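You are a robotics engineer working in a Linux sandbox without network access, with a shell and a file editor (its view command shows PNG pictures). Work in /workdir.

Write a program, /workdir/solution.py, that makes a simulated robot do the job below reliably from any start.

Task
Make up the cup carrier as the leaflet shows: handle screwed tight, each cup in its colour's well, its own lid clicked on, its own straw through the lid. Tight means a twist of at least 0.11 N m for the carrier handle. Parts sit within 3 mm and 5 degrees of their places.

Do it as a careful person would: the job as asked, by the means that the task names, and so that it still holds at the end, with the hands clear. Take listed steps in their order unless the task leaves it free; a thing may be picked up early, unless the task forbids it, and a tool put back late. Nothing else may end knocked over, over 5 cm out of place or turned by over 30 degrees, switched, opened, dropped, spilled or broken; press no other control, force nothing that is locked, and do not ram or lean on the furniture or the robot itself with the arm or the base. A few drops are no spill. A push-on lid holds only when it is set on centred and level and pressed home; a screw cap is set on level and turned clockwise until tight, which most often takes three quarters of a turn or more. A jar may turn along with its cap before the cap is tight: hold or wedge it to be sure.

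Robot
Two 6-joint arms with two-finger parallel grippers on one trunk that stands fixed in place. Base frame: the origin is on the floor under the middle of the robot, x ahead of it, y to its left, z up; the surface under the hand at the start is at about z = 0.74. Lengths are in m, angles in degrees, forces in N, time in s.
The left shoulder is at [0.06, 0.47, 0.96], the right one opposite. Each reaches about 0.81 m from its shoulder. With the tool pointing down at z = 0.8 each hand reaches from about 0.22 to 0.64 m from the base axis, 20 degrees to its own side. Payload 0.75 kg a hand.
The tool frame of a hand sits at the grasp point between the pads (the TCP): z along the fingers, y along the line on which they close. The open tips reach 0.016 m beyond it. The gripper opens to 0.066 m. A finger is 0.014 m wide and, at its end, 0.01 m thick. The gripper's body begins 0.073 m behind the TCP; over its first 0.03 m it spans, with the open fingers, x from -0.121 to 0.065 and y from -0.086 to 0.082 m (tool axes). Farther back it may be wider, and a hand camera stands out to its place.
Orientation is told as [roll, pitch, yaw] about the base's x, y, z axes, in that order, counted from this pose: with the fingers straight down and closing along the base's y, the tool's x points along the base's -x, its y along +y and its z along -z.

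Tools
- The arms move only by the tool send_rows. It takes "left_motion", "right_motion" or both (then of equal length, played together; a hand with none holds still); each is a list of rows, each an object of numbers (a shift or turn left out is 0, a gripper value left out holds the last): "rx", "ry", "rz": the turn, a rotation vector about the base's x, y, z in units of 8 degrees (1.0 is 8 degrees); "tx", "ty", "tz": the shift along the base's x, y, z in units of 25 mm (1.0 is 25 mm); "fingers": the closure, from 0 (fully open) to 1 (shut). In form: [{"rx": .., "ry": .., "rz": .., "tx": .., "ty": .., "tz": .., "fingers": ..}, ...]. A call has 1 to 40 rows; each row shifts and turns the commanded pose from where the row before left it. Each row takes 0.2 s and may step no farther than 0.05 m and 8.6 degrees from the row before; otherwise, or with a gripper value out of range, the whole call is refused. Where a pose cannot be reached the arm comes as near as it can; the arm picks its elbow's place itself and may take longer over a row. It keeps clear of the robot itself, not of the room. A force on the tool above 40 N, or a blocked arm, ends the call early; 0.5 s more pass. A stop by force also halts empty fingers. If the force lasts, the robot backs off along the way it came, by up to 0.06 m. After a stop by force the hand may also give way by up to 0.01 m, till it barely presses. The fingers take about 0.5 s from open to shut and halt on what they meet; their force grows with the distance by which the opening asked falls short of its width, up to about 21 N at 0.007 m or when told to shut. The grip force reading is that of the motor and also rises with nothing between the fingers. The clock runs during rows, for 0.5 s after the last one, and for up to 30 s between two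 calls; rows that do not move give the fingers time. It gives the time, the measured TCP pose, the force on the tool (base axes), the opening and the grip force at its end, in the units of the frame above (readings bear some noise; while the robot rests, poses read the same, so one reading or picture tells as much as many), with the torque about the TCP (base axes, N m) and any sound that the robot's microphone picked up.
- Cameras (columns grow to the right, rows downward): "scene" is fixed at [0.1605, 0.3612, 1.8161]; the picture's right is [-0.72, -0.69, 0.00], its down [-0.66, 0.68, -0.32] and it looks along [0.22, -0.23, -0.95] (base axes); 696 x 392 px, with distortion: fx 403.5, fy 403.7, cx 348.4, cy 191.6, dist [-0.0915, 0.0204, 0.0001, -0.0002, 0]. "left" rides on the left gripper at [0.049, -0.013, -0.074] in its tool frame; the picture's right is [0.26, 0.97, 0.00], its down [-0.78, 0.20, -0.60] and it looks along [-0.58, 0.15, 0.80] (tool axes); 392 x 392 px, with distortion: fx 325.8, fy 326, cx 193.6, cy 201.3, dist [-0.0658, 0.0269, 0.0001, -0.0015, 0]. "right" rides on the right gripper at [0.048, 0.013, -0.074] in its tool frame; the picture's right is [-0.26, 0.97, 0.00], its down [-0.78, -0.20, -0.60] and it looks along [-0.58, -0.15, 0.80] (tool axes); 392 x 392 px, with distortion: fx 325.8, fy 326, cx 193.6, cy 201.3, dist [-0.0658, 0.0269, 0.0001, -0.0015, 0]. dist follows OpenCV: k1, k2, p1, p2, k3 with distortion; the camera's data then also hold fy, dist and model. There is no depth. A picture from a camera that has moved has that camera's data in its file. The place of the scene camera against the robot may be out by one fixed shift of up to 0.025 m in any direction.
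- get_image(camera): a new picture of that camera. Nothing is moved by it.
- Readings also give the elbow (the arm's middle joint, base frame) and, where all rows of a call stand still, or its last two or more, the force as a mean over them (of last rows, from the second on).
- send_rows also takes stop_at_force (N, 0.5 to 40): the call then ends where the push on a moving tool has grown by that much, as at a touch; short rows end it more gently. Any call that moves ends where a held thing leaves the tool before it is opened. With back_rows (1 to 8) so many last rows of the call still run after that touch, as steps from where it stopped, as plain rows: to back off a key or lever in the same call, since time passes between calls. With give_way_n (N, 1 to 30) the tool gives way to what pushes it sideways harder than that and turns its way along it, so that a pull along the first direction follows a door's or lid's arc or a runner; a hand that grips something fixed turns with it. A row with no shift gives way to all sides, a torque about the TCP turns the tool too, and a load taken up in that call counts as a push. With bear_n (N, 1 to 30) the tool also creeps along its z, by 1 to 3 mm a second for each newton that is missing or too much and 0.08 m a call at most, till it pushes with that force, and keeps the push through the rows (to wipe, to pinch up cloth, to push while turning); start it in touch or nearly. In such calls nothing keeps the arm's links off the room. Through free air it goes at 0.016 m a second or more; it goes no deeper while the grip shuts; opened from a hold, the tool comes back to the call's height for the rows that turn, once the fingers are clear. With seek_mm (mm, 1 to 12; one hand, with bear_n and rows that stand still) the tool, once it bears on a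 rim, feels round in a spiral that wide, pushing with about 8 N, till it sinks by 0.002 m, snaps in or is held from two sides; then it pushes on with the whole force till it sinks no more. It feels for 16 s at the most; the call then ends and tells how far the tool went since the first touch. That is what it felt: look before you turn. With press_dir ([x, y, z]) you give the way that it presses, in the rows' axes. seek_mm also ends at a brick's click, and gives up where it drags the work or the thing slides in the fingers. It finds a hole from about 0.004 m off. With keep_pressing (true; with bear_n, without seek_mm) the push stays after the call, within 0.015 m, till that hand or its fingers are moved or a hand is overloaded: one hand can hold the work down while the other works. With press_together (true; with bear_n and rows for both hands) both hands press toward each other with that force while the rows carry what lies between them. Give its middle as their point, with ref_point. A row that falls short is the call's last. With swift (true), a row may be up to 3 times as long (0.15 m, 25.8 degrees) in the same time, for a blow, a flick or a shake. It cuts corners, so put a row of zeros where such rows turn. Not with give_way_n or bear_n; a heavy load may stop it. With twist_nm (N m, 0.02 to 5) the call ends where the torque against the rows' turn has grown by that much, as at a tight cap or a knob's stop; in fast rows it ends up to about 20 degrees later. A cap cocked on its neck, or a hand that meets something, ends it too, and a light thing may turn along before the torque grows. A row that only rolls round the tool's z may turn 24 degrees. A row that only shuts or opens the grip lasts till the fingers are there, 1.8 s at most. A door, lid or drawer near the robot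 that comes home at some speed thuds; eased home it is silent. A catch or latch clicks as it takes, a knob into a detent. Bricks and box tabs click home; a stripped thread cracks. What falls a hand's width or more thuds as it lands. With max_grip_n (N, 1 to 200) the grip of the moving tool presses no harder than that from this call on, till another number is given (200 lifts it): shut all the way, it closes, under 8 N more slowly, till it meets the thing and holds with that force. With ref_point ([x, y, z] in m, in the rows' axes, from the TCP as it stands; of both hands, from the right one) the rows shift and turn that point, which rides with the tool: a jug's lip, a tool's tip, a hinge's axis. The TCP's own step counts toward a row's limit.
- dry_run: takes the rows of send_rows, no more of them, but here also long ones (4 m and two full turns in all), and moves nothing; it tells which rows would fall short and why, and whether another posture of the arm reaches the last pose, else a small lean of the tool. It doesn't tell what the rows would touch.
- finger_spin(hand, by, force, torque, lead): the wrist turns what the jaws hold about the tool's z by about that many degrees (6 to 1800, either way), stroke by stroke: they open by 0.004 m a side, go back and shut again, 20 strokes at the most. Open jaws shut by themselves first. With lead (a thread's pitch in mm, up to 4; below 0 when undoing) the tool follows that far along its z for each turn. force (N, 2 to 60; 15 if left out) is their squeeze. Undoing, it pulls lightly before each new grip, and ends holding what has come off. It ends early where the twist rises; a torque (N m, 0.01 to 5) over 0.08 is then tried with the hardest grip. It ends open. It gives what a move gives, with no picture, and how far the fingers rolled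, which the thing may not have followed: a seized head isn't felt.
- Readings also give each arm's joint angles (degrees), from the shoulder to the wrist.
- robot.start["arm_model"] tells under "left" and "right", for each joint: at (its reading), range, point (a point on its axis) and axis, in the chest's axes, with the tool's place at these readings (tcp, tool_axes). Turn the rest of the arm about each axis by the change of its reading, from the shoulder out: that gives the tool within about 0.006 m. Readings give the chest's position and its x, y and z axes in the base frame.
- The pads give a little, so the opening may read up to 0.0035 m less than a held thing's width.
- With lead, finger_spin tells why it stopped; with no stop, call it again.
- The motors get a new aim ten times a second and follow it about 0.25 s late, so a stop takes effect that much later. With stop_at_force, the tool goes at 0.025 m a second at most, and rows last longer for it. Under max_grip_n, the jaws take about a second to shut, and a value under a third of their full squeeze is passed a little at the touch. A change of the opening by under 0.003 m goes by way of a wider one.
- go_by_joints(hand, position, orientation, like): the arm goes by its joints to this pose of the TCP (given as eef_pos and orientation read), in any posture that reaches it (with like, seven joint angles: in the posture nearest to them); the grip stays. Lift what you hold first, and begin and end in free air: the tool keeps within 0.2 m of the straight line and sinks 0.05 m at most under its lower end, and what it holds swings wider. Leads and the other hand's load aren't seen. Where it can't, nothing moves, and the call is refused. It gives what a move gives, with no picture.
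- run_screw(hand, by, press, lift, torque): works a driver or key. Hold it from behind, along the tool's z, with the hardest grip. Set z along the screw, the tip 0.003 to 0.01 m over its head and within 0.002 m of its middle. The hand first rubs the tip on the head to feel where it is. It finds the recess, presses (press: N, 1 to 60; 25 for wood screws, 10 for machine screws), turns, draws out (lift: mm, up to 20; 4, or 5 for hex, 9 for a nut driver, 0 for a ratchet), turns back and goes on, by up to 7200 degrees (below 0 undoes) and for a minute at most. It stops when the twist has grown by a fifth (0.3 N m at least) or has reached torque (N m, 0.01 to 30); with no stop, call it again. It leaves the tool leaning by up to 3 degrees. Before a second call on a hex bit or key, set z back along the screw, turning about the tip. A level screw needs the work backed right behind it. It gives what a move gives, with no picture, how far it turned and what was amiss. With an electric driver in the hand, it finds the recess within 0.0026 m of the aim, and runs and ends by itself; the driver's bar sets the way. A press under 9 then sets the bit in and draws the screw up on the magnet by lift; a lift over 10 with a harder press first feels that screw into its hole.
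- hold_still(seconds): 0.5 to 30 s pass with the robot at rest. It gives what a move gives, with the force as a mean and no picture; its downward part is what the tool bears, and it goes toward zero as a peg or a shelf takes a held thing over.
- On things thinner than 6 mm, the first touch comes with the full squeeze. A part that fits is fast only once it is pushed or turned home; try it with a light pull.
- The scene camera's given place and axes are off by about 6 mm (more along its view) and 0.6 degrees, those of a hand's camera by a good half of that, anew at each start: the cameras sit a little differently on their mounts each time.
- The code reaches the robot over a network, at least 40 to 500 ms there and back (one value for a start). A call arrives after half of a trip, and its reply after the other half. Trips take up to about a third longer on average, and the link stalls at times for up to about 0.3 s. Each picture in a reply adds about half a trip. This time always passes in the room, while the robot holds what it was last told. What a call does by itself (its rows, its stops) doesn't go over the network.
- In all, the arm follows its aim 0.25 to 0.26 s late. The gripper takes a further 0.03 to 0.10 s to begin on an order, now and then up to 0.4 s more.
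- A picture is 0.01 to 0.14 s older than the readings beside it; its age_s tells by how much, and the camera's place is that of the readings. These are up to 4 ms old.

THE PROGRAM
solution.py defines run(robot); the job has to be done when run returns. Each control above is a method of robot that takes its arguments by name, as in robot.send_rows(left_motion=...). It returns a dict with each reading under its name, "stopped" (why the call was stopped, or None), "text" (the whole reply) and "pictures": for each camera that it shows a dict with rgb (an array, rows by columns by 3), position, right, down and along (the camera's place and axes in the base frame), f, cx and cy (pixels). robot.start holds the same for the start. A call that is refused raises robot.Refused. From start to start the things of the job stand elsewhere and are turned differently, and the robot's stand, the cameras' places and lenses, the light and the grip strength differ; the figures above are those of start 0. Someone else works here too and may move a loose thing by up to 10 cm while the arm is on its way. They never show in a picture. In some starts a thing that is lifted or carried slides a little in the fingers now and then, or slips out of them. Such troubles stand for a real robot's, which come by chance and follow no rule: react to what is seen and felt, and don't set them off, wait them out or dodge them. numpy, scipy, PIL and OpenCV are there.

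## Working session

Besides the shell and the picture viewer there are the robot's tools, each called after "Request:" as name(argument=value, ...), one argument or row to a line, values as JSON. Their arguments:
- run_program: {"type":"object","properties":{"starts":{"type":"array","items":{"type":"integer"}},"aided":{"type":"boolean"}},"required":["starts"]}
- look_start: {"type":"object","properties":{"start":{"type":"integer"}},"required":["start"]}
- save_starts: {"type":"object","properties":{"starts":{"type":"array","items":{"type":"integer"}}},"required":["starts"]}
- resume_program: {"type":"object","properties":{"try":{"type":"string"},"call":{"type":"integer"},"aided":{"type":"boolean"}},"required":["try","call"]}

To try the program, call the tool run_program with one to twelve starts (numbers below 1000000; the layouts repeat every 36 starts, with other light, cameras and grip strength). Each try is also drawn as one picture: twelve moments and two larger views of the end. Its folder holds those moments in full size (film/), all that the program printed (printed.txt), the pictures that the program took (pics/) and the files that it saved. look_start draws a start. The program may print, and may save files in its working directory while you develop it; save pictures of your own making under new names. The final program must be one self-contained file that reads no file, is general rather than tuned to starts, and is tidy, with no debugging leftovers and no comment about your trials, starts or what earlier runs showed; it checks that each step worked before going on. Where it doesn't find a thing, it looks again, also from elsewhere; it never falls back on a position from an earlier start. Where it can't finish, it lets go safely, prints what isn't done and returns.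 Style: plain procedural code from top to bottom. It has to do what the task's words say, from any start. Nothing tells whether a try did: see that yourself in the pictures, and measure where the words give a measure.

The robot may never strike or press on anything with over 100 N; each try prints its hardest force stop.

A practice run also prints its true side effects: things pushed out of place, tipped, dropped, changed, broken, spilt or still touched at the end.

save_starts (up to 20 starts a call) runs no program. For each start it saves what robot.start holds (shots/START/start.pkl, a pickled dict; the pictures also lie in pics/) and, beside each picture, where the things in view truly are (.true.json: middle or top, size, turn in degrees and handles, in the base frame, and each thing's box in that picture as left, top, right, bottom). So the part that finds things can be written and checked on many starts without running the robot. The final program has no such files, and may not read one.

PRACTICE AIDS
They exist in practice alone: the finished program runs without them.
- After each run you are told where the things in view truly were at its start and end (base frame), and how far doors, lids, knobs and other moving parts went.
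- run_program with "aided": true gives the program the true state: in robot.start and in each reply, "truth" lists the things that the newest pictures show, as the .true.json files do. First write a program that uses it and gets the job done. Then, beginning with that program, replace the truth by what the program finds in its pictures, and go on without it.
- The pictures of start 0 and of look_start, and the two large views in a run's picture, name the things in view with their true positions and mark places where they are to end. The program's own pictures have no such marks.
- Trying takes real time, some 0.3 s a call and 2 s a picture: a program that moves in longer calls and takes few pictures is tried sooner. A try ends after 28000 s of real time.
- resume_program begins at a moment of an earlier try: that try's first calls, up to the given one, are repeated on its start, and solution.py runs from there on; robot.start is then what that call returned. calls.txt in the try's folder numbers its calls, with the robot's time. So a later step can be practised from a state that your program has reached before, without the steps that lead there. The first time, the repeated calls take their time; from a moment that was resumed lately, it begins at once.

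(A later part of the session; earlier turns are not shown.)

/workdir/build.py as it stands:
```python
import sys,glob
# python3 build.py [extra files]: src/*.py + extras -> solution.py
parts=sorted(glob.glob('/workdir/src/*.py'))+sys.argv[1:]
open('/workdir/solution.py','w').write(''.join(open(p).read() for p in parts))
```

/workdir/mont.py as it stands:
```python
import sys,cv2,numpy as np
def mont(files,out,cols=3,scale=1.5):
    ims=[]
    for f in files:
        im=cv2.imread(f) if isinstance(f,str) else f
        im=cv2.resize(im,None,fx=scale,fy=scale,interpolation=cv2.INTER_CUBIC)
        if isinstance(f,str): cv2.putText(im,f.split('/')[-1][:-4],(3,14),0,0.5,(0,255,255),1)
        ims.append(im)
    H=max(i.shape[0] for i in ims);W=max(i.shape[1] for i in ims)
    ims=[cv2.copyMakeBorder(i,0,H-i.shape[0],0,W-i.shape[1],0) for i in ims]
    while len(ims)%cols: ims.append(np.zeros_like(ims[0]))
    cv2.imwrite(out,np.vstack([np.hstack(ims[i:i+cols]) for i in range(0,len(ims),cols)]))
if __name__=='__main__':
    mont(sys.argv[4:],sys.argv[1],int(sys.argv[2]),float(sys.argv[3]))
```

```bash
cd /workdir && echo "#### 96"; sed -n '225,284p' runs/031_start96/log.txt | cut -c1-200; sed -n '325,400p' runs/031_start96/log.txt | grep -v " obs " | cut -c1-200
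```

```text
#### 96
[64 444s]     obs right handle True 0.96/110 [ 505.4 -366.3  840. ] err [-0.6 -3.3  0. ] tilt 0.3/0 yaw 1.0 age 0
[65 446s]   move right 4 err [1.41 0.59 2.12] dq [-0.05 -0.06 -0.43  0.12  0.11 -0.17] q [ 36.  25. 103. -66.  71. -57.] F [3.0, 1.8, -1.0]
[66 448s]   move right 1 err [-0.11  0.01  0.38] dq [-0.01 -0.06 -0.06  0.14  0.04 -0.06] q [ 36.  25. 103. -66.  71. -57.] F [0.8, 0.3, -1.1]
[67 450s]   fingers 0 right gap 30.9 grip 31.8 F [-2.7, -2.8, 0.0] T [0.09, 0.01, 0.2]
[67 450s] == close_on right handle h181 t-60 gap 30.9 q [ 36.  25. 103. -66.  71. -57.]
[68 452s]   move right 4 err [-0.92 -0.26 -3.53] dq [0.   0.39 0.03 0.26 0.08 0.03] q [ 36.  22. 102. -65.  73. -61.] F [1.0, 1.0, -3.3]
[69 461s]   move right 31 err [1.65 0.2  3.78] dq [-0.12 -0.01 -0.58  0.54  0.17 -0.81] q [  58.   44.   59.  -49.   29. -122.] F [-4.6, -8.3, -0.8]
[70 466s]     obs right carrier True 0.84/98 [497.2  83.6 762.8] err [ 4.2 -2.4 -0.2] tilt 0.4/0 yaw -86.0 age 0
[72 485s]   move left 17 err [1.74 1.11 0.35] dq [ 0.19  0.07 -0.22  0.17  0.   -0.47] q [-20.  13. 110. -79.  52. -34.] F [2.8, 0.6, -1.8]
[73 487s]     obs left  carrier True 0.97/239 [496.9  84.4 763.1] err [ 3.9 -1.6  0.1] tilt 0.2/0 yaw -86.0 age 0
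[73 488s]     obs left  handle False 0.26/74 [498.9  87.  888.7] err [-1.1 -5.  20.7] tilt 0.1/3 yaw 96.0 age 0
[74 499s]   move left 18 err [ 0.33  1.71 -1.14] dq [ 0.26  0.11  0.02  0.14  0.24 -0.01] q [-31.   8. 119. -47.  40.  15.] F [-2.0, 1.6, -1.8]
[75 503s]     obs left  carrier True 0.97/222 [497.1  84.4 763. ] err [ 4.1 -1.6  0. ] tilt 0.2/0 yaw -86.0 age 0
[75 505s]     obs left  handle True 0.94/75 [517.   82.9 870.7] err [17.  -9.1  2.7] tilt 7.8/3 yaw 96.0 age 0
[76 522s]   move left 26 err [ 0.81 -0.23  1.54] dq [-0.14 -0.15 -0.09 -0.   -0.42 -0.06] q [ -20.   18.  111.  -91.   25. -111.] F [-0.2, -0.3, 0.5]
[77 524s]     obs left  carrier True 0.90/264 [496.9  84.5 763.2] err [ 3.9 -1.5  0.2] tilt 0.1/0 yaw -86.0 age 0
[77 524s]     obs left  handle True 0.92/33 [503.2  75.7 871.2] err [  3.2 -16.3   3.2] tilt 11.7/4 yaw 96.0 age 0
[78 530s]   move right 4 err [ 0.52  1.88 -8.16] dq [-0.01  0.97 -0.44 -0.08 -0.19 -0.12] q [ 58.  39.  73. -89.  20. -75.] F [5.2, 8.9, -4.6]
[79 532s]   move right 2 err [ 0.73  0.24 -4.67] dq [-0.01  0.52 -0.33  0.97  0.12 -1.08] q [ 58.  39.  73. -88.  20. -76.] F [2.1, 1.6, -3.0]
[80 535s]   move right 1 err [ 0.69  0.14 -3.78] dq [-0.01  0.43 -0.3   0.96  0.13 -1.09] q [ 58.  39.  73. -88.  20. -76.] F [1.3, 4.0, -4.5]
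[81 537s]   move right 1 err [ 0.99  0.6  -0.93] dq [-0.02  0.3  -0.31 -0.23  0.08  0.12] q [ 58.  39.  73. -89.  20. -75.] F [2.5, 4.8, -3.4]
[82 539s]     obs left  carrier True 0.95/259 [496.8  84.5 763.3] err [ 3.8 -1.5  0.3] tilt 0.1/0 yaw -86.0 age 0
[82 539s]     obs left  green lid True 1.00/22 [ 366.1 -117.3  759.4] err [ 1.1 -1.3  0.4] tilt 0.1/0 yaw 76.0 age 0
[82 539s]     obs left  green straw True 1.00/57 [ 577.3 -118.4  836.4] err [ 2.3 -3.4  1.4] tilt 0.3/0 yaw -90.0 age 0
[82 539s]     obs left  blue straw True 1.00/16 [ 486.7 -112.3  836.2] err [ 1.7 -2.3  1.2] tilt 0.1/0 yaw -90.0 age 0
[83 543s]   move right 1 err [ 0.92 -0.01 -1.7 ] dq [-0.09  0.23 -0.29  1.11 -0.07 -1.24] q [ 58.  39.  73. -88.  20. -76.] F [0.8, 1.7, -3.4]
[84 544s]   move right 1 err [ 0.94 -0.15 -0.4 ] dq [-0.09  0.11 -0.21  0.62 -0.05 -0.83] q [ 58.  38.  73. -89.  20. -76.] F [1.1, 1.2, -3.1]
[85 546s]     obs left  carrier True 0.94/258 [496.4  84.6 763.1] err [ 3.4 -1.4  0.1] tilt 0.1/0 yaw -86.0 age 0
[85 547s]     obs left  green lid True 1.00/22 [ 366.  -117.3  759.5] err [ 1.  -1.3  0.5] tilt 0.2/0 yaw 76.0 age 0
[85 547s]     obs left  green straw True 1.00/57 [ 577.2 -118.5  836.4] err [ 2.2 -3.5  1.4] tilt 0.3/0 yaw -90.0 age 0
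[85 547s]     obs left  blue straw True 1.00/17 [ 486.7 -112.3  836.2] err [ 1.7 -2.3  1.2] tilt 0.1/0 yaw -90.0 age 0
[85 547s] == hover handle in carrier: [ 1.   0.9 37.6] tilt 0.3 q [ 58.  38.  73. -89.  20. -76.]
[86 550s]   move right 5 err [ 0.15 -1.02 -0.77] dq [ 0.06  0.   -0.09  1.55  0.38 -1.53] q [ 58.  40.  75. -95.  21. -69.] F [-0.7, -1.0, -3.3]
[86 550s] == lower 5.5: 4.6 handle in carrier: [ 2.4 -0.5 18.1] tilt 0.4
[87 553s]   move right 4 err [ 3.22 -0.42 14.4 ] dq [-0.21 -0.93 -0.61  1.29  0.11 -1.3 ] q [ 58.  40.  75. -93.  21. -70.] F [0.1, -2.4, 3.7]
[87 553s] =  before easing right gap 28.6 grip 32.2 F [0.1, -2.4, 3.7] T [0.13, -0.08, 0.09]
[88 555s] == press 1.2 handle in carrier: [ 4.8 -4.1 14.7] tilt 1.5
[89 556s]   fingers 0.055999999999999994 right gap 55.8 grip 0.0 F [0.1, 0.6, -3.8] T [-0.05, -0.05, 0.03]
[90 560s]   move right 8 err [ 2.02 -0.15  2.73] dq [-0.21 -0.08 -0.28  0.04 -0.15 -0.38] q [  61.   27.   92. -100.   24.  -60.] F [0.0, 1.4, 0.2]
[91 562s]     obs right carrier True 0.92/184 [497.5  84.  763.2] err [ 4.5 -2.   0.2] tilt 0.2/0 yaw -86.0 age 0
[91 562s]     obs right handle False 0.04/98 [497.6  84.3 857.6] err [ -2.4  -7.7 -10.4] tilt 0.2/4 yaw 96.0 age 14
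[92 565s]     obs left  carrier True 0.95/260 [496.5  84.7 763.1] err [ 3.5 -1.3  0.1] tilt 0.0/0 yaw -86.0 age 0
[92 565s]     obs left  handle False 0.27/38 [496.5  84.7 857.5] err [ -3.5  -7.3 -10.5] tilt 0.0/4 yaw 96.0 age 15
[93 573s]   move left 9 err [ 0.11 -0.39 -0.08] dq [-0.09 -0.03  0.03  0.01 -0.23  0.15] q [-18.  26.  94. -72.  49. -82.] F [0.1, -1.3, -0.9]
[94 575s]     obs left  carrier True 0.93/270 [496.5  84.9 763.3] err [ 3.5 -1.1  0.3] tilt 0.1/0 yaw -86.0 age 0
[94 576s]     obs left  handle False 0.09/118 [496.4  84.8 857.7] err [ -3.6  -7.2 -10.3] tilt 0.1/4 yaw 96.0 age 17
[95 580s]   move left 6 err [-0.88 -0.94 -0.26] dq [-0.27 -0.04  0.15 -0.83 -0.33  1.24] q [-29.  12. 115. -96.  17. -77.] F [0.8, -1.2, 0.0]
[96 582s]     obs left  carrier True 0.91/255 [496.4  84.9 763.4] err [ 3.4 -1.1  0.4] tilt 0.1/0 yaw -86.0 age 0
[96 583s]     obs left  handle False 0.13/120 [496.4  84.6 857.8] err [ -3.6  -7.4 -10.2] tilt 0.1/4 yaw 96.0 age 19
[97 588s]   move left 11 err [ 1.37  1.11 -0.98] dq [ 0.11  0.09 -0.08  0.2  -0.24 -0.37] q [-24.  17. 114. -86.  44. -27.] F [3.0, -0.7, -1.5]
[98 590s]     obs left  carrier True 0.90/278 [496.4  84.9 763.5] err [ 3.4 -1.1  0.5] tilt 0.2/0 yaw -86.0 age 0
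[98 591s]     obs left  handle False 0.13/105 [496.4  84.6 857.9] err [ -3.6  -7.4 -10.1] tilt 0.2/4 yaw 96.0 age 21
[99 595s]   move left 9 err [ 0.74 -0.17  0.43] dq [ 0.02  0.1  -0.27  0.27  0.12 -0.25] q [-24.  18.  99. -63.  35. -97.] F [0.8, -1.2, -0.2]
[100 596s]     obs left  carrier True 0.95/242 [496.4  84.9 763.6] err [ 3.4 -1.1  0.6] tilt 0.2/0 yaw -86.0 age 0
[100 597s]     obs left  handle False 0.10/119 [496.5  84.6 858. ] err [ -3.5  -7.4 -10. ] tilt 0.2/4 yaw 96.0 age 23
[101 600s]   move left 4 err [-0.16 -0.51  1.54] dq [-0.13 -0.19  0.06 -0.1  -0.27  0.15] q [-29.  14. 106. -67.  27. -84.] F [2.9, -1.7, 0.3]
[102 602s]     obs left  carrier True 0.90/254 [496.4  84.9 763.6] err [ 3.4 -1.1  0.6] tilt 0.2/0 yaw -86.0 age 0
[102 602s]     obs left  handle False 0.08/99 [496.5  84.5 858. ] err [ -3.5  -7.5 -10. ] tilt 0.2/4 yaw 96.0 age 25
[102 602s] == SETBACK in install the handle is not where it should be
[103 607s]   move left 21 err [-1.27  0.19 -0.44] dq [ 0.09 -0.23  0.21 -0.01  0.05 -0.15] q [  5. -35. 115.  -0.  85.  -0.] F [-2.1, 0.8, -1.6]
[115 677s]    carrier None [497.   84.8 763.4] err [ 4.  -1.2  0.4] tilt 0.3/0 yaw -86.0 age 0
[115 677s]    handle None [486.   -1.6 791.7] err [ 1.  -2.6  2.7] tilt 107.7/106 yaw -8.0 age 0
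[115 677s]    tray None [545.6 660.4 753.7] err [10.6  0.4 -1.3] tilt 0.6/0 yaw -90.0 age 77
[115 677s]    red cup None [542.7 262.9 806.7] err [ 6.7 -1.1 -0.3] tilt 0.5/0 yaw -121.0 age 0
[115 677s]    red lid None [314.1 309.6 756.8] err [ 5.1  1.6 -2.2] tilt 16.4/16 yaw 103.0 age 0
[115 677s]    red straw None [ 485.8 -182.5  836.3] err [ 0.8 -2.5  1.3] tilt 0.4/0 yaw -90.0 age 0
[115 677s]    green cup None [486.7 371.  806.3] err [ 7.7 -0.  -0.7] tilt 0.6/0 yaw -116.0 age 0
[115 677s]    green lid None [ 366.1 -117.3  760.5] err [ 1.1 -1.3  1.5] tilt 0.4/0 yaw 76.0 age 0
[115 677s]    green straw None [ 577.1 -118.9  837. ] err [ 2.1 -3.9  2. ] tilt 0.3/0 yaw -90.0 age 0
[115 677s]    blue cup None [600.3 408.8 806.3] err [ 7.3 -1.2 -0.7] tilt 0.5/0 yaw -77.0 age 0
[115 677s]    blue lid None [ 327.2 -313.8  758.6] err [-0.8 -1.8  2.6] tilt 9.6/10 yaw -174.0 age 0
[115 677s]    blue straw None [ 486.7 -112.5  836.9] err [ 1.7 -2.5  1.9] tilt 0.2/0 yaw -90.0 age 0
[115 677s] == look_again missing [] done 0
[115 677s] == plan_step 0 handle
[116 693s]   fingers 0.036 right gap 35.6 grip 0.1 F [1.5, -0.8, -0.4] T [0.09, -0.14, 0.03]
[117 700s]   move right 31 err [ 1.15 -1.25  3.55] dq [-0.19 -0.45  0.14  0.16 -0.05 -0.2 ] q [ 52.  35.  85. 157. -32. -16.] F [-1.9, -2.9, -1.2]
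[119 705s]   move right 6 err [ 1.71 -0.93  1.59] dq [-0.2  -0.08 -0.22  0.35 -0.29 -0.27] q [ 51.  41.  81. 157. -28. -16.] F [1.7, 1.7, -2.0]
[120 707s]   move right 1 err [ 1.8  -0.81  1.42] dq [-0.1  -0.03 -0.23 -0.33 -0.32  0.44] q [ 51.  41.  81. 156. -28. -15.] F [2.8, 4.0, -1.4]
[121 708s]   move right 1 err [-0.6   0.71  1.09] dq [ 0.04 -0.08 -0.14  0.52 -0.23 -0.49] q [ 51.  41.  81. 157. -28. -16.] F [0.5, 1.3, -1.9]
[123 713s]   move right 4 err [ 1.04 -0.85  2.13] dq [-0.1  -0.27  0.14 -0.16  0.01 -0.06] q [ 50.  47.  75. 156. -29. -16.] F [0.7, 1.7, -1.0]
[124 714s]   move right 1 err [ 1.37 -0.45  0.28] dq [-0.05  0.16 -0.42 -0.16 -0.49  0.36] q [ 50.  48.  74. 156. -29. -16.] F [2.1, 1.3, -0.7]
[125 715s]   move right 1 err [1.24 1.12 2.57] dq [-0.03 -0.06 -0.39  0.24 -0.21  0.04] q [ 50.  47.  74. 157. -29. -16.] F [-0.3, -1.1, -1.2]
[126 717s]   move right 1 err [0.36 0.81 0.62] dq [-0.01  0.07 -0.29  0.36 -0.16 -0.36] q [ 50.  47.  74. 157. -29. -16.] F [2.0, 2.7, -2.1]
[127 719s]   fingers 0 right gap 9.1 grip 32.3 F [3.3, 2.5, 0.6] T [0.13, 0.02, 0.01]
[127 719s] == close_on right handle h110 t90 gap 9.1 q [ 50.  47.  74. 157. -29. -16.]
[128 721s]   move right 4 err [0.74 1.34 1.73] dq [ 0.01  0.02 -0.32  0.11 -0.05  0.08] q [ 50.  44.  74. 159. -32. -19.] F [-0.8, -0.2, -1.8]
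[129 730s]   move right 26 err [ 0.46 -0.44 -1.49] dq [-0.04  0.07 -0.01  0.15  0.19 -0.1 ] q [ 57.  53.  77.  29. -43. -22.] F [4.2, 6.5, -4.8]
[132 744s]   move left 16 err [-1.36 -1.43  1.51] dq [-0.15 -0.1  -0.09 -0.2   0.22  0.09] q [-32.  22.  87. -21.  72.   9.] F [-0.1, -0.3, -1.3]
[134 759s]   move left 24 err [0.65 0.13 0.47] dq [ 0.05  0.04 -0.1  -0.11  0.    0.06] q [-16.  38.  70. -62.  67. -99.] F [3.9, -1.4, -1.5]
[136 765s]   move right 2 err [ 0.76 -0.49 -0.18] dq [-0.04  0.04 -0.07  0.18 -0.01  0.  ] q [ 57.  53.  77.  30. -42. -22.] F [1.0, 2.9, -1.3]
[137 766s] == hover handle in carrier: [ 0.3  0.6 37.8] tilt 0.2 q [ 57.  53.  77.  30. -42. -22.]
[138 770s]   move right 5 err [0.25 1.12 2.49] dq [ 0.09 -0.04 -0.33  0.35 -0.   -0.59] q [ 58.  56.  76.  29. -43. -22.] F [-4.0, -5.4, 0.8]
[138 770s] == lower 5.5: 8.0 handle in carrier: [-1.   1.  21.5] tilt 0.3
[139 772s]   move right 4 err [ 2.03  4.45 18.89] dq [ 0.07 -0.93 -0.84 -0.18 -0.45 -0.4 ] q [ 58.  56.  76.  30. -43. -22.] F [-2.1, -0.5, 4.8]
[139 772s] =  before easing right gap 9.1 grip 32.1 F [-2.1, -0.5, 4.8] T [-0.01, -0.01, -0.08]
[140 774s] == press 8.1 handle in carrier: [-1.3  0.7 21.6] tilt 0.1
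[141 775s]   fingers 0.036 right gap 36.2 grip 0.1 F [-2.1, -4.7, -0.3] T [0.1, -0.14, -0.08]
[142 777s]   move right 8 err [1.79 0.46 4.57] dq [-0.04 -0.32 -0.31  0.44  0.16 -0.41] q [ 61.  46.  96.  29. -53. -18.] F [-0.9, -1.1, 0.6]
[144 781s] == install DONE handle in carrier: [ 0.1  0.  18.4] tilt 0.2 | [495.9  85.  859. ] err [ 2.9 -1.   1. ] tilt 0.2/0 yaw 122.0 age 0
[144 781s] == plan_stroke left h180 t30 q [-50.  36.  63.  28.  67. -67.] 105
[145 787s]   move right 26 err [-0.55  0.3  -3.71] dq [ 0.19 -0.02  0.68 -0.11 -0.36  0.6 ] q [  5. -35. 116.  -0.  85.   1.] F [0.8, 0.3, -0.2]
[146 788s]   fingers 0.055999999999999994 left gap 56.2 grip 0.1 F [3.7, -0.7, 0.1] T [0.09, -0.06, 0.07]
[147 792s]   move left 23 err [-1.01 -0.72  2.15] dq [-0.15 -0.09 -0.24  0.02  0.28  0.18] q [-53.  31.  60.  27.  75. -66.] F [3.0, -3.5, 1.9]
[149 796s]   move left 5 err [-0.22  0.2   0.35] dq [ 0.06 -0.17  0.19 -0.19 -0.16 -0.  ] q [-51.  34.  62.  27.  70. -66.] F [0.7, -0.4, -1.5]
[151 800s]   move left 4 err [0.21 0.66 2.65] dq [ 0.1  -0.05 -0.5  -0.29  0.62  0.39] q [-50.  36.  62.  27.  67. -66.] F [-5.3, 6.8, -1.6]
[152 802s]   move left 1 err [-0.42 -0.69  1.01] dq [-0.03 -0.03 -0.19 -0.2   0.14  0.29] q [-50.  36.  62.  27.  67. -66.] F [-0.8, 0.1, -1.4]
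[153 804s]   fingers 0 left gap 28.8 grip 32.6 F [4.5, -5.6, 1.8] T [-0.06, 0.11, 0.1]
[154 813s]   move left 22 err [-0.85 -4.41 10.44] dq [-0.28 -0.75 -0.36 -0.48 -0.11 -0.19] q [-33.  38.  59. -28.  71.  70.] F [-8.8, 2.6, -0.4]
[154 813s] =  before easing left gap 28.8 grip 31.9 F [-8.8, 2.6, -0.4] T [-0.44, -0.19, 0.16]
[156 816s]   fingers 0.055999999999999994 left gap 55.9 grip 0.1 F [-2.9, 2.0, -2.7] T [-0.18, -0.1, 0.1]
[157 818s]   move left 8 err [ 0.18 -0.76 -0.43] dq [-0.16  0.21 -0.38  0.32  0.16 -0.18] q [-30.  34.  55. -27.  80.  69.] F [10.0, -5.7, 2.8]
```

```bash
cd /workdir && python3 build.py && cd dev && cat v1.py && python3 v1.py 031_start96 1.5 3 72 74 76 81 84 2>&1 | tail -5; cd .. && cat src/b_vision.py
```

```text
from show import *
# usage: v1.py run scale cols [labels] idx...
run=sys.argv[1]; sc=float(sys.argv[2]); cols=int(sys.argv[3]); a=sys.argv[4:]
lab='l' in a; raw='r' in a; a=[int(x) for x in a if x not in 'lr']
rec=load_rec(run); ims=[]
for i in [max(j for j in pics(rec) if j<=k) for k in a] or pics(rec):
    pic=picture_at(rec,i); before=[(n,where(n)) for n in present()]
    for n in present(): observe(n,pic)
    pic['pose']=locate(pic['camera'],pic['at'])[0]
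    im=draw(pic,[] if raw else [(n,where(n)) for n in present()],sc); cv2.putText(im,str(i)+pic['camera'][0],(3,16),0,.6,(0,255,255),2); ims.append(im)
    if lab: ims.append(draw(pic,[],sc,labels=True))
mont(ims,'/workdir/v/a.png',cols,1)


# ---------------------------------------------------------------- pictures

EDGE_NOISE = 0.5    # px, of one point of an outline
EDGE_BIAS = 0.25    # px, common to all its points
SIZE_BIAS = 0.00025
SHAPE_NOISE = spread(0.0001, 0.05)
VOTES = {True: 1, None: 0, False: -1}    # for a thing being where it is looked for


def colour_cast(rgb):
    """The logarithm of red and blue over green on the picture's white surfaces."""
    pixels = cv2.resize(rgb, None, fx=0.25, fy=0.25, interpolation=cv2.INTER_AREA).reshape(-1, 3) + 1.0
    tints = np.log(pixels[:, [0, 2]] / pixels[:, [1]])
    tints = tints[(pixels.max(1) > 50) & (np.abs(tints + [0, 0.05]) < 0.25).all(1)]
    if len(tints) < 100:
        return np.zeros(2)
    cast = np.array([np.median(tints[:, 0]), np.percentile(tints[:, 1], 70)])
    for _ in range(5):
        away = norm(tints - cast)
        cast = np.median(tints[away <= max(0.06, away.min())], 0)
    return cast


def colour_labels(rgb):
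    smooth = cv2.GaussianBlur(rgb, (0, 0), 0.6).clip(0) + 4
    redness, blueness = np.log(smooth[..., 0] / smooth[..., 1]), np.log(smooth[..., 2] / smooth[..., 1])
    labels = np.full(redness.shape, PLAIN, np.uint8)
    labels[smooth.max(2) < 42] = DARK
    labels[(redness > 0.17) & (blueness < -0.12)] = WOOD
    labels[(redness > 0.25) & (blueness > 0.09 - 0.8 * redness)] = RED
    labels[(redness < -0.17) & (blueness < -0.1)] = GREEN
    labels[(blueness > 0.22) & (redness < 0.1)] = BLUE
    labels[smooth.max(2) < 20] = DARK
    return labels


def to_pixels(picture, points):
    return points[..., :2] / points[..., 2:] * picture["focal"] + picture["middle"]


def robot_depth(picture):
    """For each pixel, about how far off the robot itself is there; infinite where it does not show."""
    patches, into = [], inverse(picture["pose"])
    angles = np.arange(12) * np.pi / 6
    for hand in HANDS:
        q, gap = picture["at"][hand] + joint_error(hand, picture["at"][hand]), arms[hand]["gap"]
        own = things[picture["camera"]]["parent"] == hand
        for side in (1, -1):
            corners = put(into @ tool(hand, q), (FINGER + [0, gap / 2, 0]) * [1, side, 1])
            patches += [(0 if own else corners[:, 2].mean() - 0.02, corners)]
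        centres, radii = arm_balls(hand, q, gap)
        for centre, radius in zip(put(into, centres), radii):
            if radius > 0.01 and not own:
                ring = put(pointing(centre, centre), np.c_[np.cos(angles), np.sin(angles), 0 * angles] * (1.2 * radius))
                patches.append((centre[2], ring))
    depth = np.full(picture["shape"], np.inf, np.float32)
    for distance, corners in sorted(patches, key=lambda patch: -patch[0]):
        if corners[:, 2].min() > 0.005:
            cv2.fillConvexPoly(depth, cv2.convexHull(to_pixels(picture, corners).round().astype(np.int32)), float(distance))
    return cv2.erode(depth, np.ones((7, 7), np.uint8))


def bare_picture(camera, at):
    """What is known of a picture before it is taken at the given readings."""
    picture = dict(state["lenses"][camera], camera=camera, at=at, pose=locate(camera, at)[0])
    return picture | dict(robot=robot_depth(picture))


def develop(camera, shot):
    """Undistorts and white-balances a shot, and labels its colours."""
    picture = bare_picture(camera, readings())
    state["casts"][camera].append(colour_cast(shot["rgb"]))
    red, blue = np.median(state["casts"][camera], 0)
    matrix = np.array([[shot["f"], 0, shot["cx"]], [0, shot["fy"], shot["cy"]], [0, 0, 1]])
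    maps = cv2.initUndistortRectifyMap(matrix, np.array(shot["dist"]), None, matrix, picture["shape"][::-1], cv2.CV_32FC1)
    balanced = (shot["rgb"] * np.exp([-red, 0, -blue])).astype(np.float32)
    picture["rgb"] = cv2.remap(balanced, *maps, cv2.INTER_CUBIC)
    picture["labels"] = colour_labels(picture["rgb"])
    picture["labels"][(picture["robot"] < np.inf) & (picture["labels"] == PLAIN) | (picture["robot"] == 0)] = DARK
    return picture


def shoot(camera):
    source = camera.split()[0]
    return develop(camera, state["robot"].get_image(camera=source)["pictures"][source])


# ---------------------------------------------------------------- outlines

def in_view(picture, points, border=5):
    pixels = to_pixels(picture, points)
    return (points[..., 2] > 0.03) & ((pixels > border) & (pixels < np.array(picture["shape"][::-1]) - border)).all(-1)


def shows(picture, points):
    """Which points (base frame) lie in the picture and are not hidden by the robot."""
    seen = put(inverse(picture["pose"]), points)
    shown = in_view(picture, seen)
    columns, rows = to_pixels(picture, seen[shown]).astype(int).T
    shown[shown] = picture["robot"][rows, columns] > seen[shown, 2]
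    return shown


def outline(name, pose, picture, others):
    """Points on the visible outline of a thing, in its own frame, with their outward normals and labels."""
    view = inverse(picture["pose"]) @ pose
    found = [(np.zeros((0, 3)), np.zeros((0, 2)), np.zeros(0, int))]
    for index, part in enumerate(SHAPES[name]):
        corners = part["points"]
        seen = put(view, corners)
        flat = (seen[:, :2] / seen[:, 2:].clip(0.02) * picture["focal"]).astype(np.float32)
        ring = cv2.convexHull(flat, returnPoints=False)[:, 0]
        after = np.roll(ring, -1)
        sides = flat[after] - flat[ring]
        ends = np.cumsum(norm(sides) + 1e-6)
        along = np.arange(1.0, ends[-1], max(3, ends[-1] / 250))
        side = np.searchsorted(ends, along)
        back = ((ends[side] - along) / (norm(sides)[side] + 1e-6))[:, None]
        points = corners[ring[side]] * back + corners[after[side]] * (1 - back)
        keep = in_view(picture, put(view, points)) & (np.minimum(seen[ring, 2], seen[after, 2])[side] > 0.02)
        found.append((points[keep], unit(sides[side, ::-1] * [1, -1])[keep], np.full(keep.sum(), index)))
    points, normals, indices = (np.concatenate(column) for column in zip(*found))
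    labels = np.array([part["label"] for part in SHAPES[name]])[indices]
    columns, rows = to_pixels(picture, put(view, points)).round().astype(int).T
    clear = (picture["robot"][rows, columns] > put(view, points)[:, 2]) & (labels != DARK)
    eye, placed = picture["pose"][:3, 3], put(pose, points)
    if kind(name) == "straw" and pose[2, 2] > 0.9:
        clear &= placed[:, 2] > TABLE + SOCKET + 0.005
    if kind(name) == "cup":    # seen from end on, its wall mirrors the table
        clear &= (indices > 0) | (np.abs(unit(placed - eye) @ pose[:3, 2]) < np.cos(32 * DEG))
    beside = placed + np.c_[normals / picture["focal"], 0 * indices] @ picture["pose"][:3, :3].T * 2.5 * norm(placed - eye)[:, None]
    for bodies, own in ((solids({name: (pose, SHAPES[name])}), True), (others, False)):
        foreign = (bodies["index"][:, None] != indices) | (not own)
        hidden = ray_hits(bodies, eye, placed, -0.0005) < 1
        hits = ray_hits(bodies, eye, beside, 0)
        blends = (bodies["label"][:, None] == labels) & (labels != PLAIN) & (hits < np.inf)
        clear &= ~(foreign & (hidden | blends | (hits < 0.97))).any(0)
    return points[clear], normals[clear], labels[clear]


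def find_edges(picture, pixels, normals, labels, reach):
    """Searches along each normal for the edge where the label ends; gives offsets, finds and how much each point counts."""
    steps = np.arange(-reach - 3, reach + 3.01, 0.5)
    lines = (pixels[:, None] + steps[:, None] * normals[:, None]).astype(np.float32)
    rgb = cv2.remap(picture["rgb"], lines[..., 0], lines[..., 1], cv2.INTER_CUBIC)
    seen = cv2.remap(picture["labels"], lines[..., 0], lines[..., 1], cv2.INTER_NEAREST, borderValue=DARK)
    rgb -= rgb.mean(2, keepdims=True) * np.where(labels == PLAIN, 0, 0.8)[:, None, None]    # shadows count for little
    slope = np.pad(norm(rgb[:, 2:] - rgb[:, :-2]), ((0, 0), (1, 1)))

    def near(values, *offsets):
        return sum(values[:, 6 + k:len(steps) - 6 + k] * 1.0 for k in offsets) / len(offsets)

    mine, dark = seen == labels[:, None], seen == DARK
    ending = np.where(labels[:, None] == PLAIN, near(mine, -3) * 0.6 + near(~mine, 4) * 0.4,
                      np.maximum(near(mine, -1, -2, -3), 0.8 * near(mine, -4, -5, -6)) - near(mine, 4, 5, 6))
    score = ((near(slope, 0) >= near(slope, -1)) & (near(slope, 0) > near(slope, 1)) & (near(slope, 0) > 2.5)
             & (ending > 0.5) & (near(dark, 4, 5, 6) < 0.5))
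    score = score * ending * np.sqrt(near(slope, 0)) * np.exp(-0.5 * (steps[6:-6] / reach) ** 2)
    rows, best = np.arange(len(pixels)), score.argmax(1)
    before, peak, beyond = (slope[rows, best + k] for k in (5, 6, 7))
    offsets = steps[best + 6] + 0.25 * (before - beyond) / np.minimum(before - 2 * peak + beyond, -1e-6)
    return offsets, score[rows, best] > 0, ~dark[:, np.abs(steps) < 4].any(1) * np.where(labels == PLAIN, 0.3, 1)


def colour_ends(picture, pose, points, normals, labels):
    """At which outline points the colour ends within 2 mm; close up, that holds where sheen blurs the edge."""
    seen = put(inverse(picture["pose"]) @ pose, points)
    across = normals * 0.002 * picture["focal"] / seen[:, 2:]
    ends = (to_pixels(picture, seen)[:, None] + across[:, None] * [[-1], [1]]).astype(np.float32)
    inside, outside = (cv2.remap(picture["labels"], ends, None, cv2.INTER_NEAREST) == labels[:, None]).T
    return inside & ~outside & (seen[:, 2] < 0.25)


def edge_derivative(picture, pose, points, normals):
    """How far outline points move along their normals, in px, for a small motion of the thing."""
    view = inverse(picture["pose"]) @ pose
    seen = put(view, points)
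    across = normals * picture["focal"] / seen[:, 2:]
    way = np.c_[across, -(across * seen[:, :2]).sum(1) / seen[:, 2]] @ view[:3, :3]
    return np.c_[way, np.cross(points, way)]


def nearness(name, pose, pictures):
    return min(norm((picture["pose"] - pose @ SHAPES[name][0]["centre"])[:3, 3]) for picture in pictures)


def condense(derivative, normals, misses, weights, distance):
    """Boils many edge points down to six equations of unit noise; all of them may lie too far out, or on an oval."""
    x, y = normals.T
    rows = np.c_[np.ones(len(misses)), x * x - y * y, 2 * x * y, derivative, misses] * (np.sqrt(weights) / EDGE_NOISE)[:, None]
    bias = np.hypot(EDGE_BIAS, SIZE_BIAS * state["lenses"]["left camera"]["focal"][0] / distance) * np.array([1, 0.6, 0.6])
    triangle = np.linalg.qr(np.vstack([rows, np.diag(np.r_[1 / bias, np.zeros(7)])]), mode="r")
    return triangle[3:9, 3:9], triangle[3:9, 9]


def fit(name, guess, doubt, pictures, reach):
    """Lays a thing's outline on the edges in the pictures, starting reach px around the guess.

    Gives the pose, its equations, the number of outline points in plain view and the share that fits.
    """
    pose, others, firmness = guess, surroundings([name]), inverse(doubt)
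    distance = nearness(name, guess, pictures) if pictures else 1
    for reach in np.r_[np.geomspace(max(reach, 3), 2.5, 2 + int(reach / 4)), 2.5]:
        matches = []
        for picture in pictures:
            points, normals, labels = outline(name, pose, picture, others)
            if len(points):
                pixels = to_pixels(picture, put(inverse(picture["pose"]) @ pose, points))
                offsets, found, counts = find_edges(picture, pixels, normals, labels, round(2 * reach) / 2)
                matches.append((picture, points, normals, (pixels * normals).sum(1) + offsets, found, counts, labels))
        if not matches:
            return dict(pose=guess, seen=0, share=0.0)
        outward, found, counts, labels = (np.concatenate([match[k] for match in matches]) for k in (2, 4, 5, 6))
        for scale in (reach / 2, reach / 4, max(reach / 8, 0.5)):
            misses = np.concatenate([(to_pixels(picture, put(inverse(picture["pose"]) @ pose, points)) * normals).sum(1) - edges
                                     for picture, points, normals, edges, *_ in matches])
            derivative = np.vstack([edge_derivative(match[0], pose, *match[1:3]) for match in matches])
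            weights = found / (1 + (misses / scale) ** 2) * np.where(labels == PLAIN, min(0.7, 5 / reach ** 2), 1)
            matrix, rest = condense(derivative, outward, misses, weights, distance)
            step = -np.linalg.solve(matrix.T @ matrix + firmness, matrix.T @ rest + firmness @ untwist(inverse(guess) @ pose))
            pose, rest, misses = pose @ twist(step), rest + matrix @ step, misses + derivative @ step
    fitting = found & (np.abs(misses) < np.clip(0.2 / distance, 1, 2))
    nearly = np.concatenate([colour_ends(match[0], pose, *match[1:3], match[6]) for match in matches])
    counts = counts * np.where(nearly & ~fitting, 0.3, 1)
    if name == "carrier":    # its rim fits however it is turned
        counts = counts * np.where(labels == WOOD, 0.3, 1)
    return dict(pose=pose, matrix=matrix, rest=rest, seen=counts.sum(), share=counts @ fitting / max(counts.sum(), 1))


def observe(name, picture, guess=None, leeway=None):
    """Feeds the filter with a thing's outline. True if it is there, False if not, None if that is not to be told.

    If the thing shows clearly, but not where the filter would have it, it is taken to have moved within leeway.
    """
    picture["pose"], eye_derivative = locate(picture["camera"], picture["at"])
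    pose, derivative = locate(name, picture["at"])
    guess = pose if guess is None else guess
    points, normals, _ = outline(name, guess, picture, surroundings([name]))
    if len(points) < 15:
        return None
    derivative = adjoint(inverse(pose)) @ (derivative - eye_derivative)
    doubt = derivative @ state["P"] @ derivative.T + wobble(name, 0.0015, 1)
    moves = edge_derivative(picture, guess, points, normals)
    reach = np.clip(2.5 * np.sqrt(((moves @ doubt) * moves).sum(1).mean()), 3, 16 if guess is pose else 8)
    result = fit(name, guess, doubt, [picture], reach)
    if result["seen"] < 15:
        return None
    if result["share"] < 0.55:
        return False
    matrix, offset = result["matrix"], inverse(result["pose"]) @ pose
    surprise = -result["rest"] - matrix @ untwist(offset)
    noise = np.eye(6) + matrix @ SHAPE_NOISE @ matrix.T
    if surprise @ np.linalg.solve(gain(state["P"], matrix @ derivative, noise)[1], surprise) > 30:
        if result["share"] < 0.7 or result["seen"] < 30:
            return None
        loosen(name, wobble(name, 0.003, 1.5) if leeway is None else leeway)
    things[name]["base"], state["x"][SLOTS[name]] = things[name]["base"] @ inverse(offset), untwist(offset)
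    feed(matrix @ derivative, surprise, noise)
    return True


def ring_contrast(picture, pose, radius, z):
    """How much the brightness changes across a ring round the axis of pose."""
    angles = np.arange(36) * 10 * DEG
    rings = np.array([np.c_[r * np.cos(angles), r * np.sin(angles), z + 0 * angles] for r in radius + np.linspace(-0.002, 0.002, 5)])
    pixels = to_pixels(picture, put(inverse(picture["pose"]) @ pose, rings)).astype(np.float32)
    brightness = cv2.remap(picture["rgb"].max(2), pixels, None, cv2.INTER_LINEAR)
    return np.median(np.ptp(brightness, axis=0) / (brightness.mean(0) + 5))


def wrong_way_up(name, picture):
    """Whether a close picture shows a lid's groove where its boss should be, or the reverse; its outline does not tell."""
    facing = unit((inverse(where(name)) @ picture["pose"])[:3, 3])[2]
    face = where(name) if facing > 0 else where(name) @ TURNED_OVER
    groove, boss = ring_contrast(picture, face, 0.0255, LID_PLATE), ring_contrast(picture, face, 0.0075, LID)
    return abs(facing) > 0.5 and (groove - boss) * np.sign(facing) > 0.15


def glance(hand):
    """Takes a picture with an empty hand's camera and observes all known things in it."""
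    picture = shoot(hand + " camera")
    for name in present():
        observe(name, picture)


# ---------------------------------------------------------------- finding things

def occupancy(points, label, pictures):
    """For each point, the share of the pictures that show the label there; other things may hide it."""
    flat = points.reshape(-1, 3).T.astype(np.float32)
    yes, total = np.zeros(flat.shape[1], np.float32), np.full(flat.shape[1], 0.4, np.float32)
    worth = np.array([1, 0.3, 0.3, 0.3, 0.3, 0], np.float32)
    worth[label] = 1
    for picture in pictures:
        into = inverse(picture["pose"]).astype(np.float32)
        x, y, z = into[:3, :3] @ flat + into[:3, 3:]
        z = np.maximum(z, 1e-4)
        column, row = ((part / z * np.float32(focal) + np.float32(middle + 1.5)).clip(0, size + 1).astype(np.int32)
                       for part, focal, middle, size in zip((x, y), picture["focal"], picture["middle"], picture["shape"][::-1]))
        seen = np.pad(picture["labels"], 1, constant_values=DARK)[row, column]
        yes += seen == label
        total += worth[seen]
    return (yes / total).reshape(points.shape[:-1])


def likeness(name, poses, pictures):
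    """How well a thing at each pose fills its colours in the pictures, with none of them around it."""
    parts = [part for part in SHAPES[name] if part["label"] != PLAIN]
    parts = parts if name == "carrier" else parts[:1]
    count, score = 10 if name == "carrier" else 24, 0
    angles = np.arange(count) * 2.4
    for part in parts:
        ways = np.c_[np.cos(angles), np.sin(angles)]
        ways /= np.abs(ways).max(1, keepdims=True) if name == "tray" else 1
        skin = np.c_[ways, np.linspace(-0.9, 0.9, count)] * part["size"][:3]
        around = np.vstack([skin + np.c_[ways, 0 * angles] * 0.007, np.outer([-1, 1, 1, 1], UP) * (part["size"][2] + 0.016)])
        inside = skin * ([0.8, 0.8, 1] if part["size"][0] > 0.01 else [0, 0, 1])
        filled = occupancy(put(poses @ part["centre"], np.vstack([inside, around])), part["label"], pictures)
        score = score + filled[:, :count].mean(1) - 0.8 * filled[:, count:].mean(1)
    return score / len(parts)


def unexplained(picture, name):
    """The picture without the patches of colour that the other known things account for."""
    labels, pose = picture["labels"].copy(), locate(picture["camera"], picture["at"])[0]
    for other in present():
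        for part in SHAPES[other] if other != name else []:
            corners = put(inverse(pose) @ locate(other, picture["at"])[0], part["points"])
            if corners[:, 2].min() > 0.02:
                patch = np.zeros_like(labels)
                cv2.fillConvexPoly(patch, cv2.convexHull(to_pixels(picture, corners).round().astype(np.int32)), 1)
                labels[(cv2.dilate(patch, np.ones((9, 9), np.uint8)) > 0) & (labels == part["label"])] = DARK
    return picture | dict(labels=labels, pose=pose)


def coloured_points(label, pictures, top):
    """Points over the table, up to the height top, at which most pictures show this colour."""
    points = [np.zeros((0, 3))]
    for picture in pictures:
        pixels = np.argwhere(picture["labels"] == label)[:, ::-1]
        if len(pixels) > 20:
            rays = np.c_[(chance.choice(pixels, 6000) - picture["middle"]) / picture["focal"], np.ones(6000)] @ picture["pose"][:3, :3].T
            lengths = (chance.uniform(TABLE, top, 6000) - picture["pose"][2, 3]) / rays[:, 2]
            points.append((picture["pose"][:3, 3] + rays * lengths[:, None])[lengths > 0.05])
    points = np.vstack(points)
    points = points[((points[:, :2] > (0.15, -0.7)) & (points[:, :2] < (1.0, 0.95))).all(1)]
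    points = points[occupancy(points, label, pictures) > 0.55]
    return chance.permutation(points[np.unique((points / 0.003).astype(int), axis=0, return_index=True)[1]])


def candidates(name, pictures):
    """The few poses at which the colours in the pictures suit a thing best."""
    part, flat = SHAPES[name][0], name in ("carrier", "tray")
    height, radius, half = part["centre"][2, 3], part["size"][0], part["size"][2]
    points = coloured_points(part["label"], pictures, TABLE + height + half + (0 if flat else 0.04))[:1500]
    if len(points) == 0:
        return []
    first = chance.integers(len(points), size=2500)
    near = (cdist(points, points) < 2 * part["size"][:3].max())[first]
    second = (near * chance.random(near.shape, np.float32)).argmax(1)
    upright = (chance.random(len(first)) < 0.4) | flat
    axes = np.where(upright[:, None], UP, points[first] - points[second] + 1e-6)
    poses = pointing(axes, (points[first] + points[second]) / 2) @ turn(2, chance.uniform(0, 2 * np.pi, len(first)))
    poses[upright, 2, 3] = TABLE + height + (0 if flat else 0.006)

    def rate(centres):
        """Their likeness, less a penalty for floating or sinking."""
        steep = np.abs(centres[:, 2, 2]).clip(0, 1)
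        lowest = centres[:, 2, 3] - steep * height - np.sqrt(1 - steep ** 2) * radius - TABLE
        return likeness(name, centres @ inverse(part["centre"]), pictures) - 8 * (np.abs(lowest - 0.004) - 0.005).clip(0)

    scores = rate(poses)
    best = np.argsort(-scores)[:60]
    poses, scores, each = poses[best], scores[best], np.arange(len(best))
    freedom = np.array([1, 1, 0, 0, 0, 20] if flat else [1, 1, 1, 15, 15, 0])
    for size in (0.01, 0.006, 0.004, 0.002, 0.0015, 0.001):
        steps = chance.normal(0, size, (len(best), 16, 6)) * freedom * (chance.random((len(best), 16, 6)) < 0.6)
        steps[:, 0] = 0
        trials = poses[:, None] @ twist(steps.reshape(-1, 6)).reshape(-1, 16, 4, 4)
        rated = rate(trials.reshape(-1, 4, 4)).reshape(-1, 16)
        poses, scores = trials[each, rated.argmax(1)], rated.max(1)
    distinct = []
    for pose in poses[np.argsort(-scores)]:
        if all(norm(pose[:3, 3] - other[:3, 3]) > 0.025 for other in distinct):
            distinct.append(pose)
    ends = [np.eye(4)] if flat else [np.eye(4), turn(0, np.pi)]
    guesses = [pose @ end @ inverse(part["centre"]) for pose in distinct[:4] for end in ends]
    if name == "handle":    # the knob alone tells little of where the rod points
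        guesses += [pointing(np.array([np.cos(a), np.sin(a), 0.03]), distinct[0][:3, 3]) @ inverse(part["centre"])
                    for a in np.arange(0, 360, 6) * DEG if distinct[0][2, 3] < TABLE + 0.08]
        guesses += [shift(*pose[:3, 3]) @ inverse(part["centre"]) for pose in distinct[:2]]
    return [guess for guess in guesses if guess[2, 2] > -0.7 or kind(name) == "cup"]


def rests(name, pose):
    """Whether a thing at this pose would lie on the table, on a board or on something else."""
    points = put(pose, np.vstack([part["points"] for part in SHAPES[name]]))
    lowest = points[:, 2].min() - TABLE
    highest = 0.024 if kind(name) == "lid" else 0.016    # a lid may stand on its boss
    return lowest > -0.008 and (lowest < highest or abs(distances(surroundings([name, "leaflet"]), points).min()) < 0.004)


def search(name, pictures):
    """The pose at which the pictures show a thing, or None."""
    pictures = [unexplained(picture, name) for picture in pictures]
    centre = SHAPES[name][0]["centre"]
    best, best_score = None, 0.55
    for guess in candidates(name, pictures):
        middle = (guess @ centre)[None, :3, 3]
        showing = [picture for picture in pictures if shows(picture, middle)[0]]
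        showing = sorted(showing, key=lambda picture: norm(picture["pose"][:3, 3] - middle[0]))[:5]
        pose = fit(name, guess, wobble(name, 0.005, 6), showing, 7)["pose"]
        results = [fit(name, pose, wobble(name, 0.003, 1), [picture], 5) for picture in showing]
        score = sum(result["share"] * result["seen"] for result in results) / (sum(result["seen"] for result in results) + 15)
        if score > best_score and len(showing) > 1 and rests(name, pose):
            best, best_score = pose, score
    return best


def scattered(pose, doubt):
    return pose @ twist(chance.multivariate_normal(np.zeros(6), doubt, 2500) * chance.random((2500, 1)))


def retrace(name, picture, doubt):
    """Like observe, for a thing that may have moved as far as the covariance doubt."""
    pose, bare = locate(name, picture["at"])[0], [unexplained(picture, name)]
    guesses = scattered(pose, doubt)
    guesses = [pose, *guesses[np.argsort(-likeness(name, guesses, bare))[:3]]]
    if name == "handle" and things[name]["parent"] in HANDS:    # the knob alone does not tell how far it has swivelled
        pads = where(things[name]["parent"])
        guesses += list(pads @ turn(1, np.array([-7, -3.5, 3.5, 7]) * DEG) @ inverse(pads) @ pose)
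    results = [fit(name, guess, wobble(name, 0.003, 3), bare, 10) for guess in guesses]
    scores = np.array([result["share"] * result["seen"] / (result["seen"] + 8) for result in results])
    if scores[1:].max() > max(scores[0] + 0.1, 0.6):
        return observe(name, picture, results[scores.argmax()]["pose"], doubt)
    return observe(name, picture, results[0]["pose"] if scores[0] > 0.7 else None)


def assembly():
    """The carrier, and the cups and lids that ride on it."""
    return ["carrier"] + [name for name in present() if name in state["done"] and kind(name) in ("cup", "lid")]


def agreement(names, pictures):
    """How many points of the things' outlines the pictures show about where the filter has them, and how many they do not."""
    results = [fit(name, where(name), wobble(name, 0.002, 2), [picture], 8) for name in names for picture in pictures]
    return sum(result["seen"] * np.array([result["share"], 1 - result["share"]]) for result in results)


def retrace_carrier(pictures, doubt):
    """Shifts the carrier's estimate within the covariance doubt, if it and what rides on it fit clearly better elsewhere."""
    names, start = assembly(), where("carrier")
    for picture in pictures:
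        picture["pose"] = locate(picture["camera"], picture["at"])[0]
    (hits, misses), best = agreement(names, pictures), start
    if misses < 0.4 * hits + 5:
        return
    for scale in (1, 0.2, 0.07):
        guesses = scattered(best, doubt * scale ** 2)
        best = guesses[sum(likeness(name, guesses @ inverse(start) @ where(name), pictures) for name in names).argmax()]
    things["carrier"]["base"] = best
    better, worse = agreement(names, pictures)
    if better > worse + 20 and better / (better + worse) > hits / (hits + misses) + 0.15:
        attach("carrier", None, best, wobble("carrier", 0.004, 3))
    else:
        things["carrier"]["base"] = start
```

```bash
cd /workdir && cat dev/show.py; ls -la v/a.png
```

```text
import sys,pickle,time,os,copy
os.chdir('/tmp'); sys.path.insert(0,'/workdir')
import numpy as np, cv2
import solution as S
from solution import *
from mont import mont
PAL=np.array([[128,128,128],[0,0,255],[0,255,0],[255,0,0],[0,140,200],[0,0,0]],np.uint8)
def draw(pic,items,s=2,gain=1.3,labels=False,edges=True):
    im=PAL[pic['labels']] if labels else (pic['rgb']*gain).clip(0,255).astype(np.uint8)[:,:,::-1]
    im=cv2.resize(im,None,fx=s,fy=s,interpolation=cv2.INTER_NEAREST if labels else cv2.INTER_CUBIC)
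    for name,T in items:
        P,n,l=outline(name,T,pic,surroundings([name]))
        if not len(P): continue
        uv=to_pixels(pic,put(inverse(pic['pose'])@T,P)); off,found,bare=find_edges(pic,uv,n,l,2.5)
        for u,o,f,b in zip(uv,off,found,bare):
            c=(255,255,0) if not b else (0,255,255) if f and abs(o)<1 else (255,0,255)
            cv2.circle(im,tuple(((u+.5)*s-.5).round().astype(int)),1,c,-1)
    return im
def crop(im,pic,p,s,half):
    u=(to_pixels(pic,put(inverse(pic['pose']),np.array([p])))[0]*s).astype(int)
    im=cv2.copyMakeBorder(im,half,half,half,half,0); u=u.clip(0,np.array(im.shape[1::-1])-2*half)
    return im[u[1]:u[1]+2*half,u[0]:u[0]+2*half]
def restore(snap):
    snap=copy.deepcopy(snap)
    for k,t in (('state',state),('arms',arms),('things',things),('fixtures',fixtures),('keep_out',keep_out)): t.clear(); t.update(snap.get(k,{}))
def load_rec(run): return pickle.load(open(f'/workdir/runs/{run}/rec.pkl','rb'))
def picture_at(rec,i):
    "state just before call i (1-based as in log.txt) and its picture"
    e=rec[i-1]; restore(e['snap']); c=e['k']['camera']
    return develop(c+' camera',e['r']['pictures'][c])
def pics(rec): return [i+1 for i,e in enumerate(rec) if e['name']=='get_image']
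def restore(snap):
    for k,t in (('state',state),('arms',arms),('things',things),('fixtures',fixtures),('keep_out',keep_out)): t.clear(); t.update(copy.deepcopy(snap[k]))
def records(run): return pickle.load(open('/workdir/runs/%s/rec.pkl'%run,'rb'))
np.set_printoptions(precision=3,suppress=True,linewidth=200)
def checkpoint(run,label):
    n,snap,reply,truth=pickle.load(open('/workdir/runs/%s/cp_%s.pkl'%(run,label),'rb')); restore(snap); state['reply']=reply
def be_at(hand,q): arms[hand]['reading']=q-joint_error(hand,q)
def records(run):
    import glob
    out=[]
    for f in sorted(glob.glob('/workdir/runs/%s/rec*.stream'%run)):
        with open(f,'rb') as h:
            try:
                while 1: out.append(pickle.load(h))
            except EOFError: pass
    return out or pickle.load(open('/workdir/runs/%s/rec.pkl'%run,'rb'))
load_rec=records
-rw-r--r-- 1 agent agent 2221021 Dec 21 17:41 v/a.png
```

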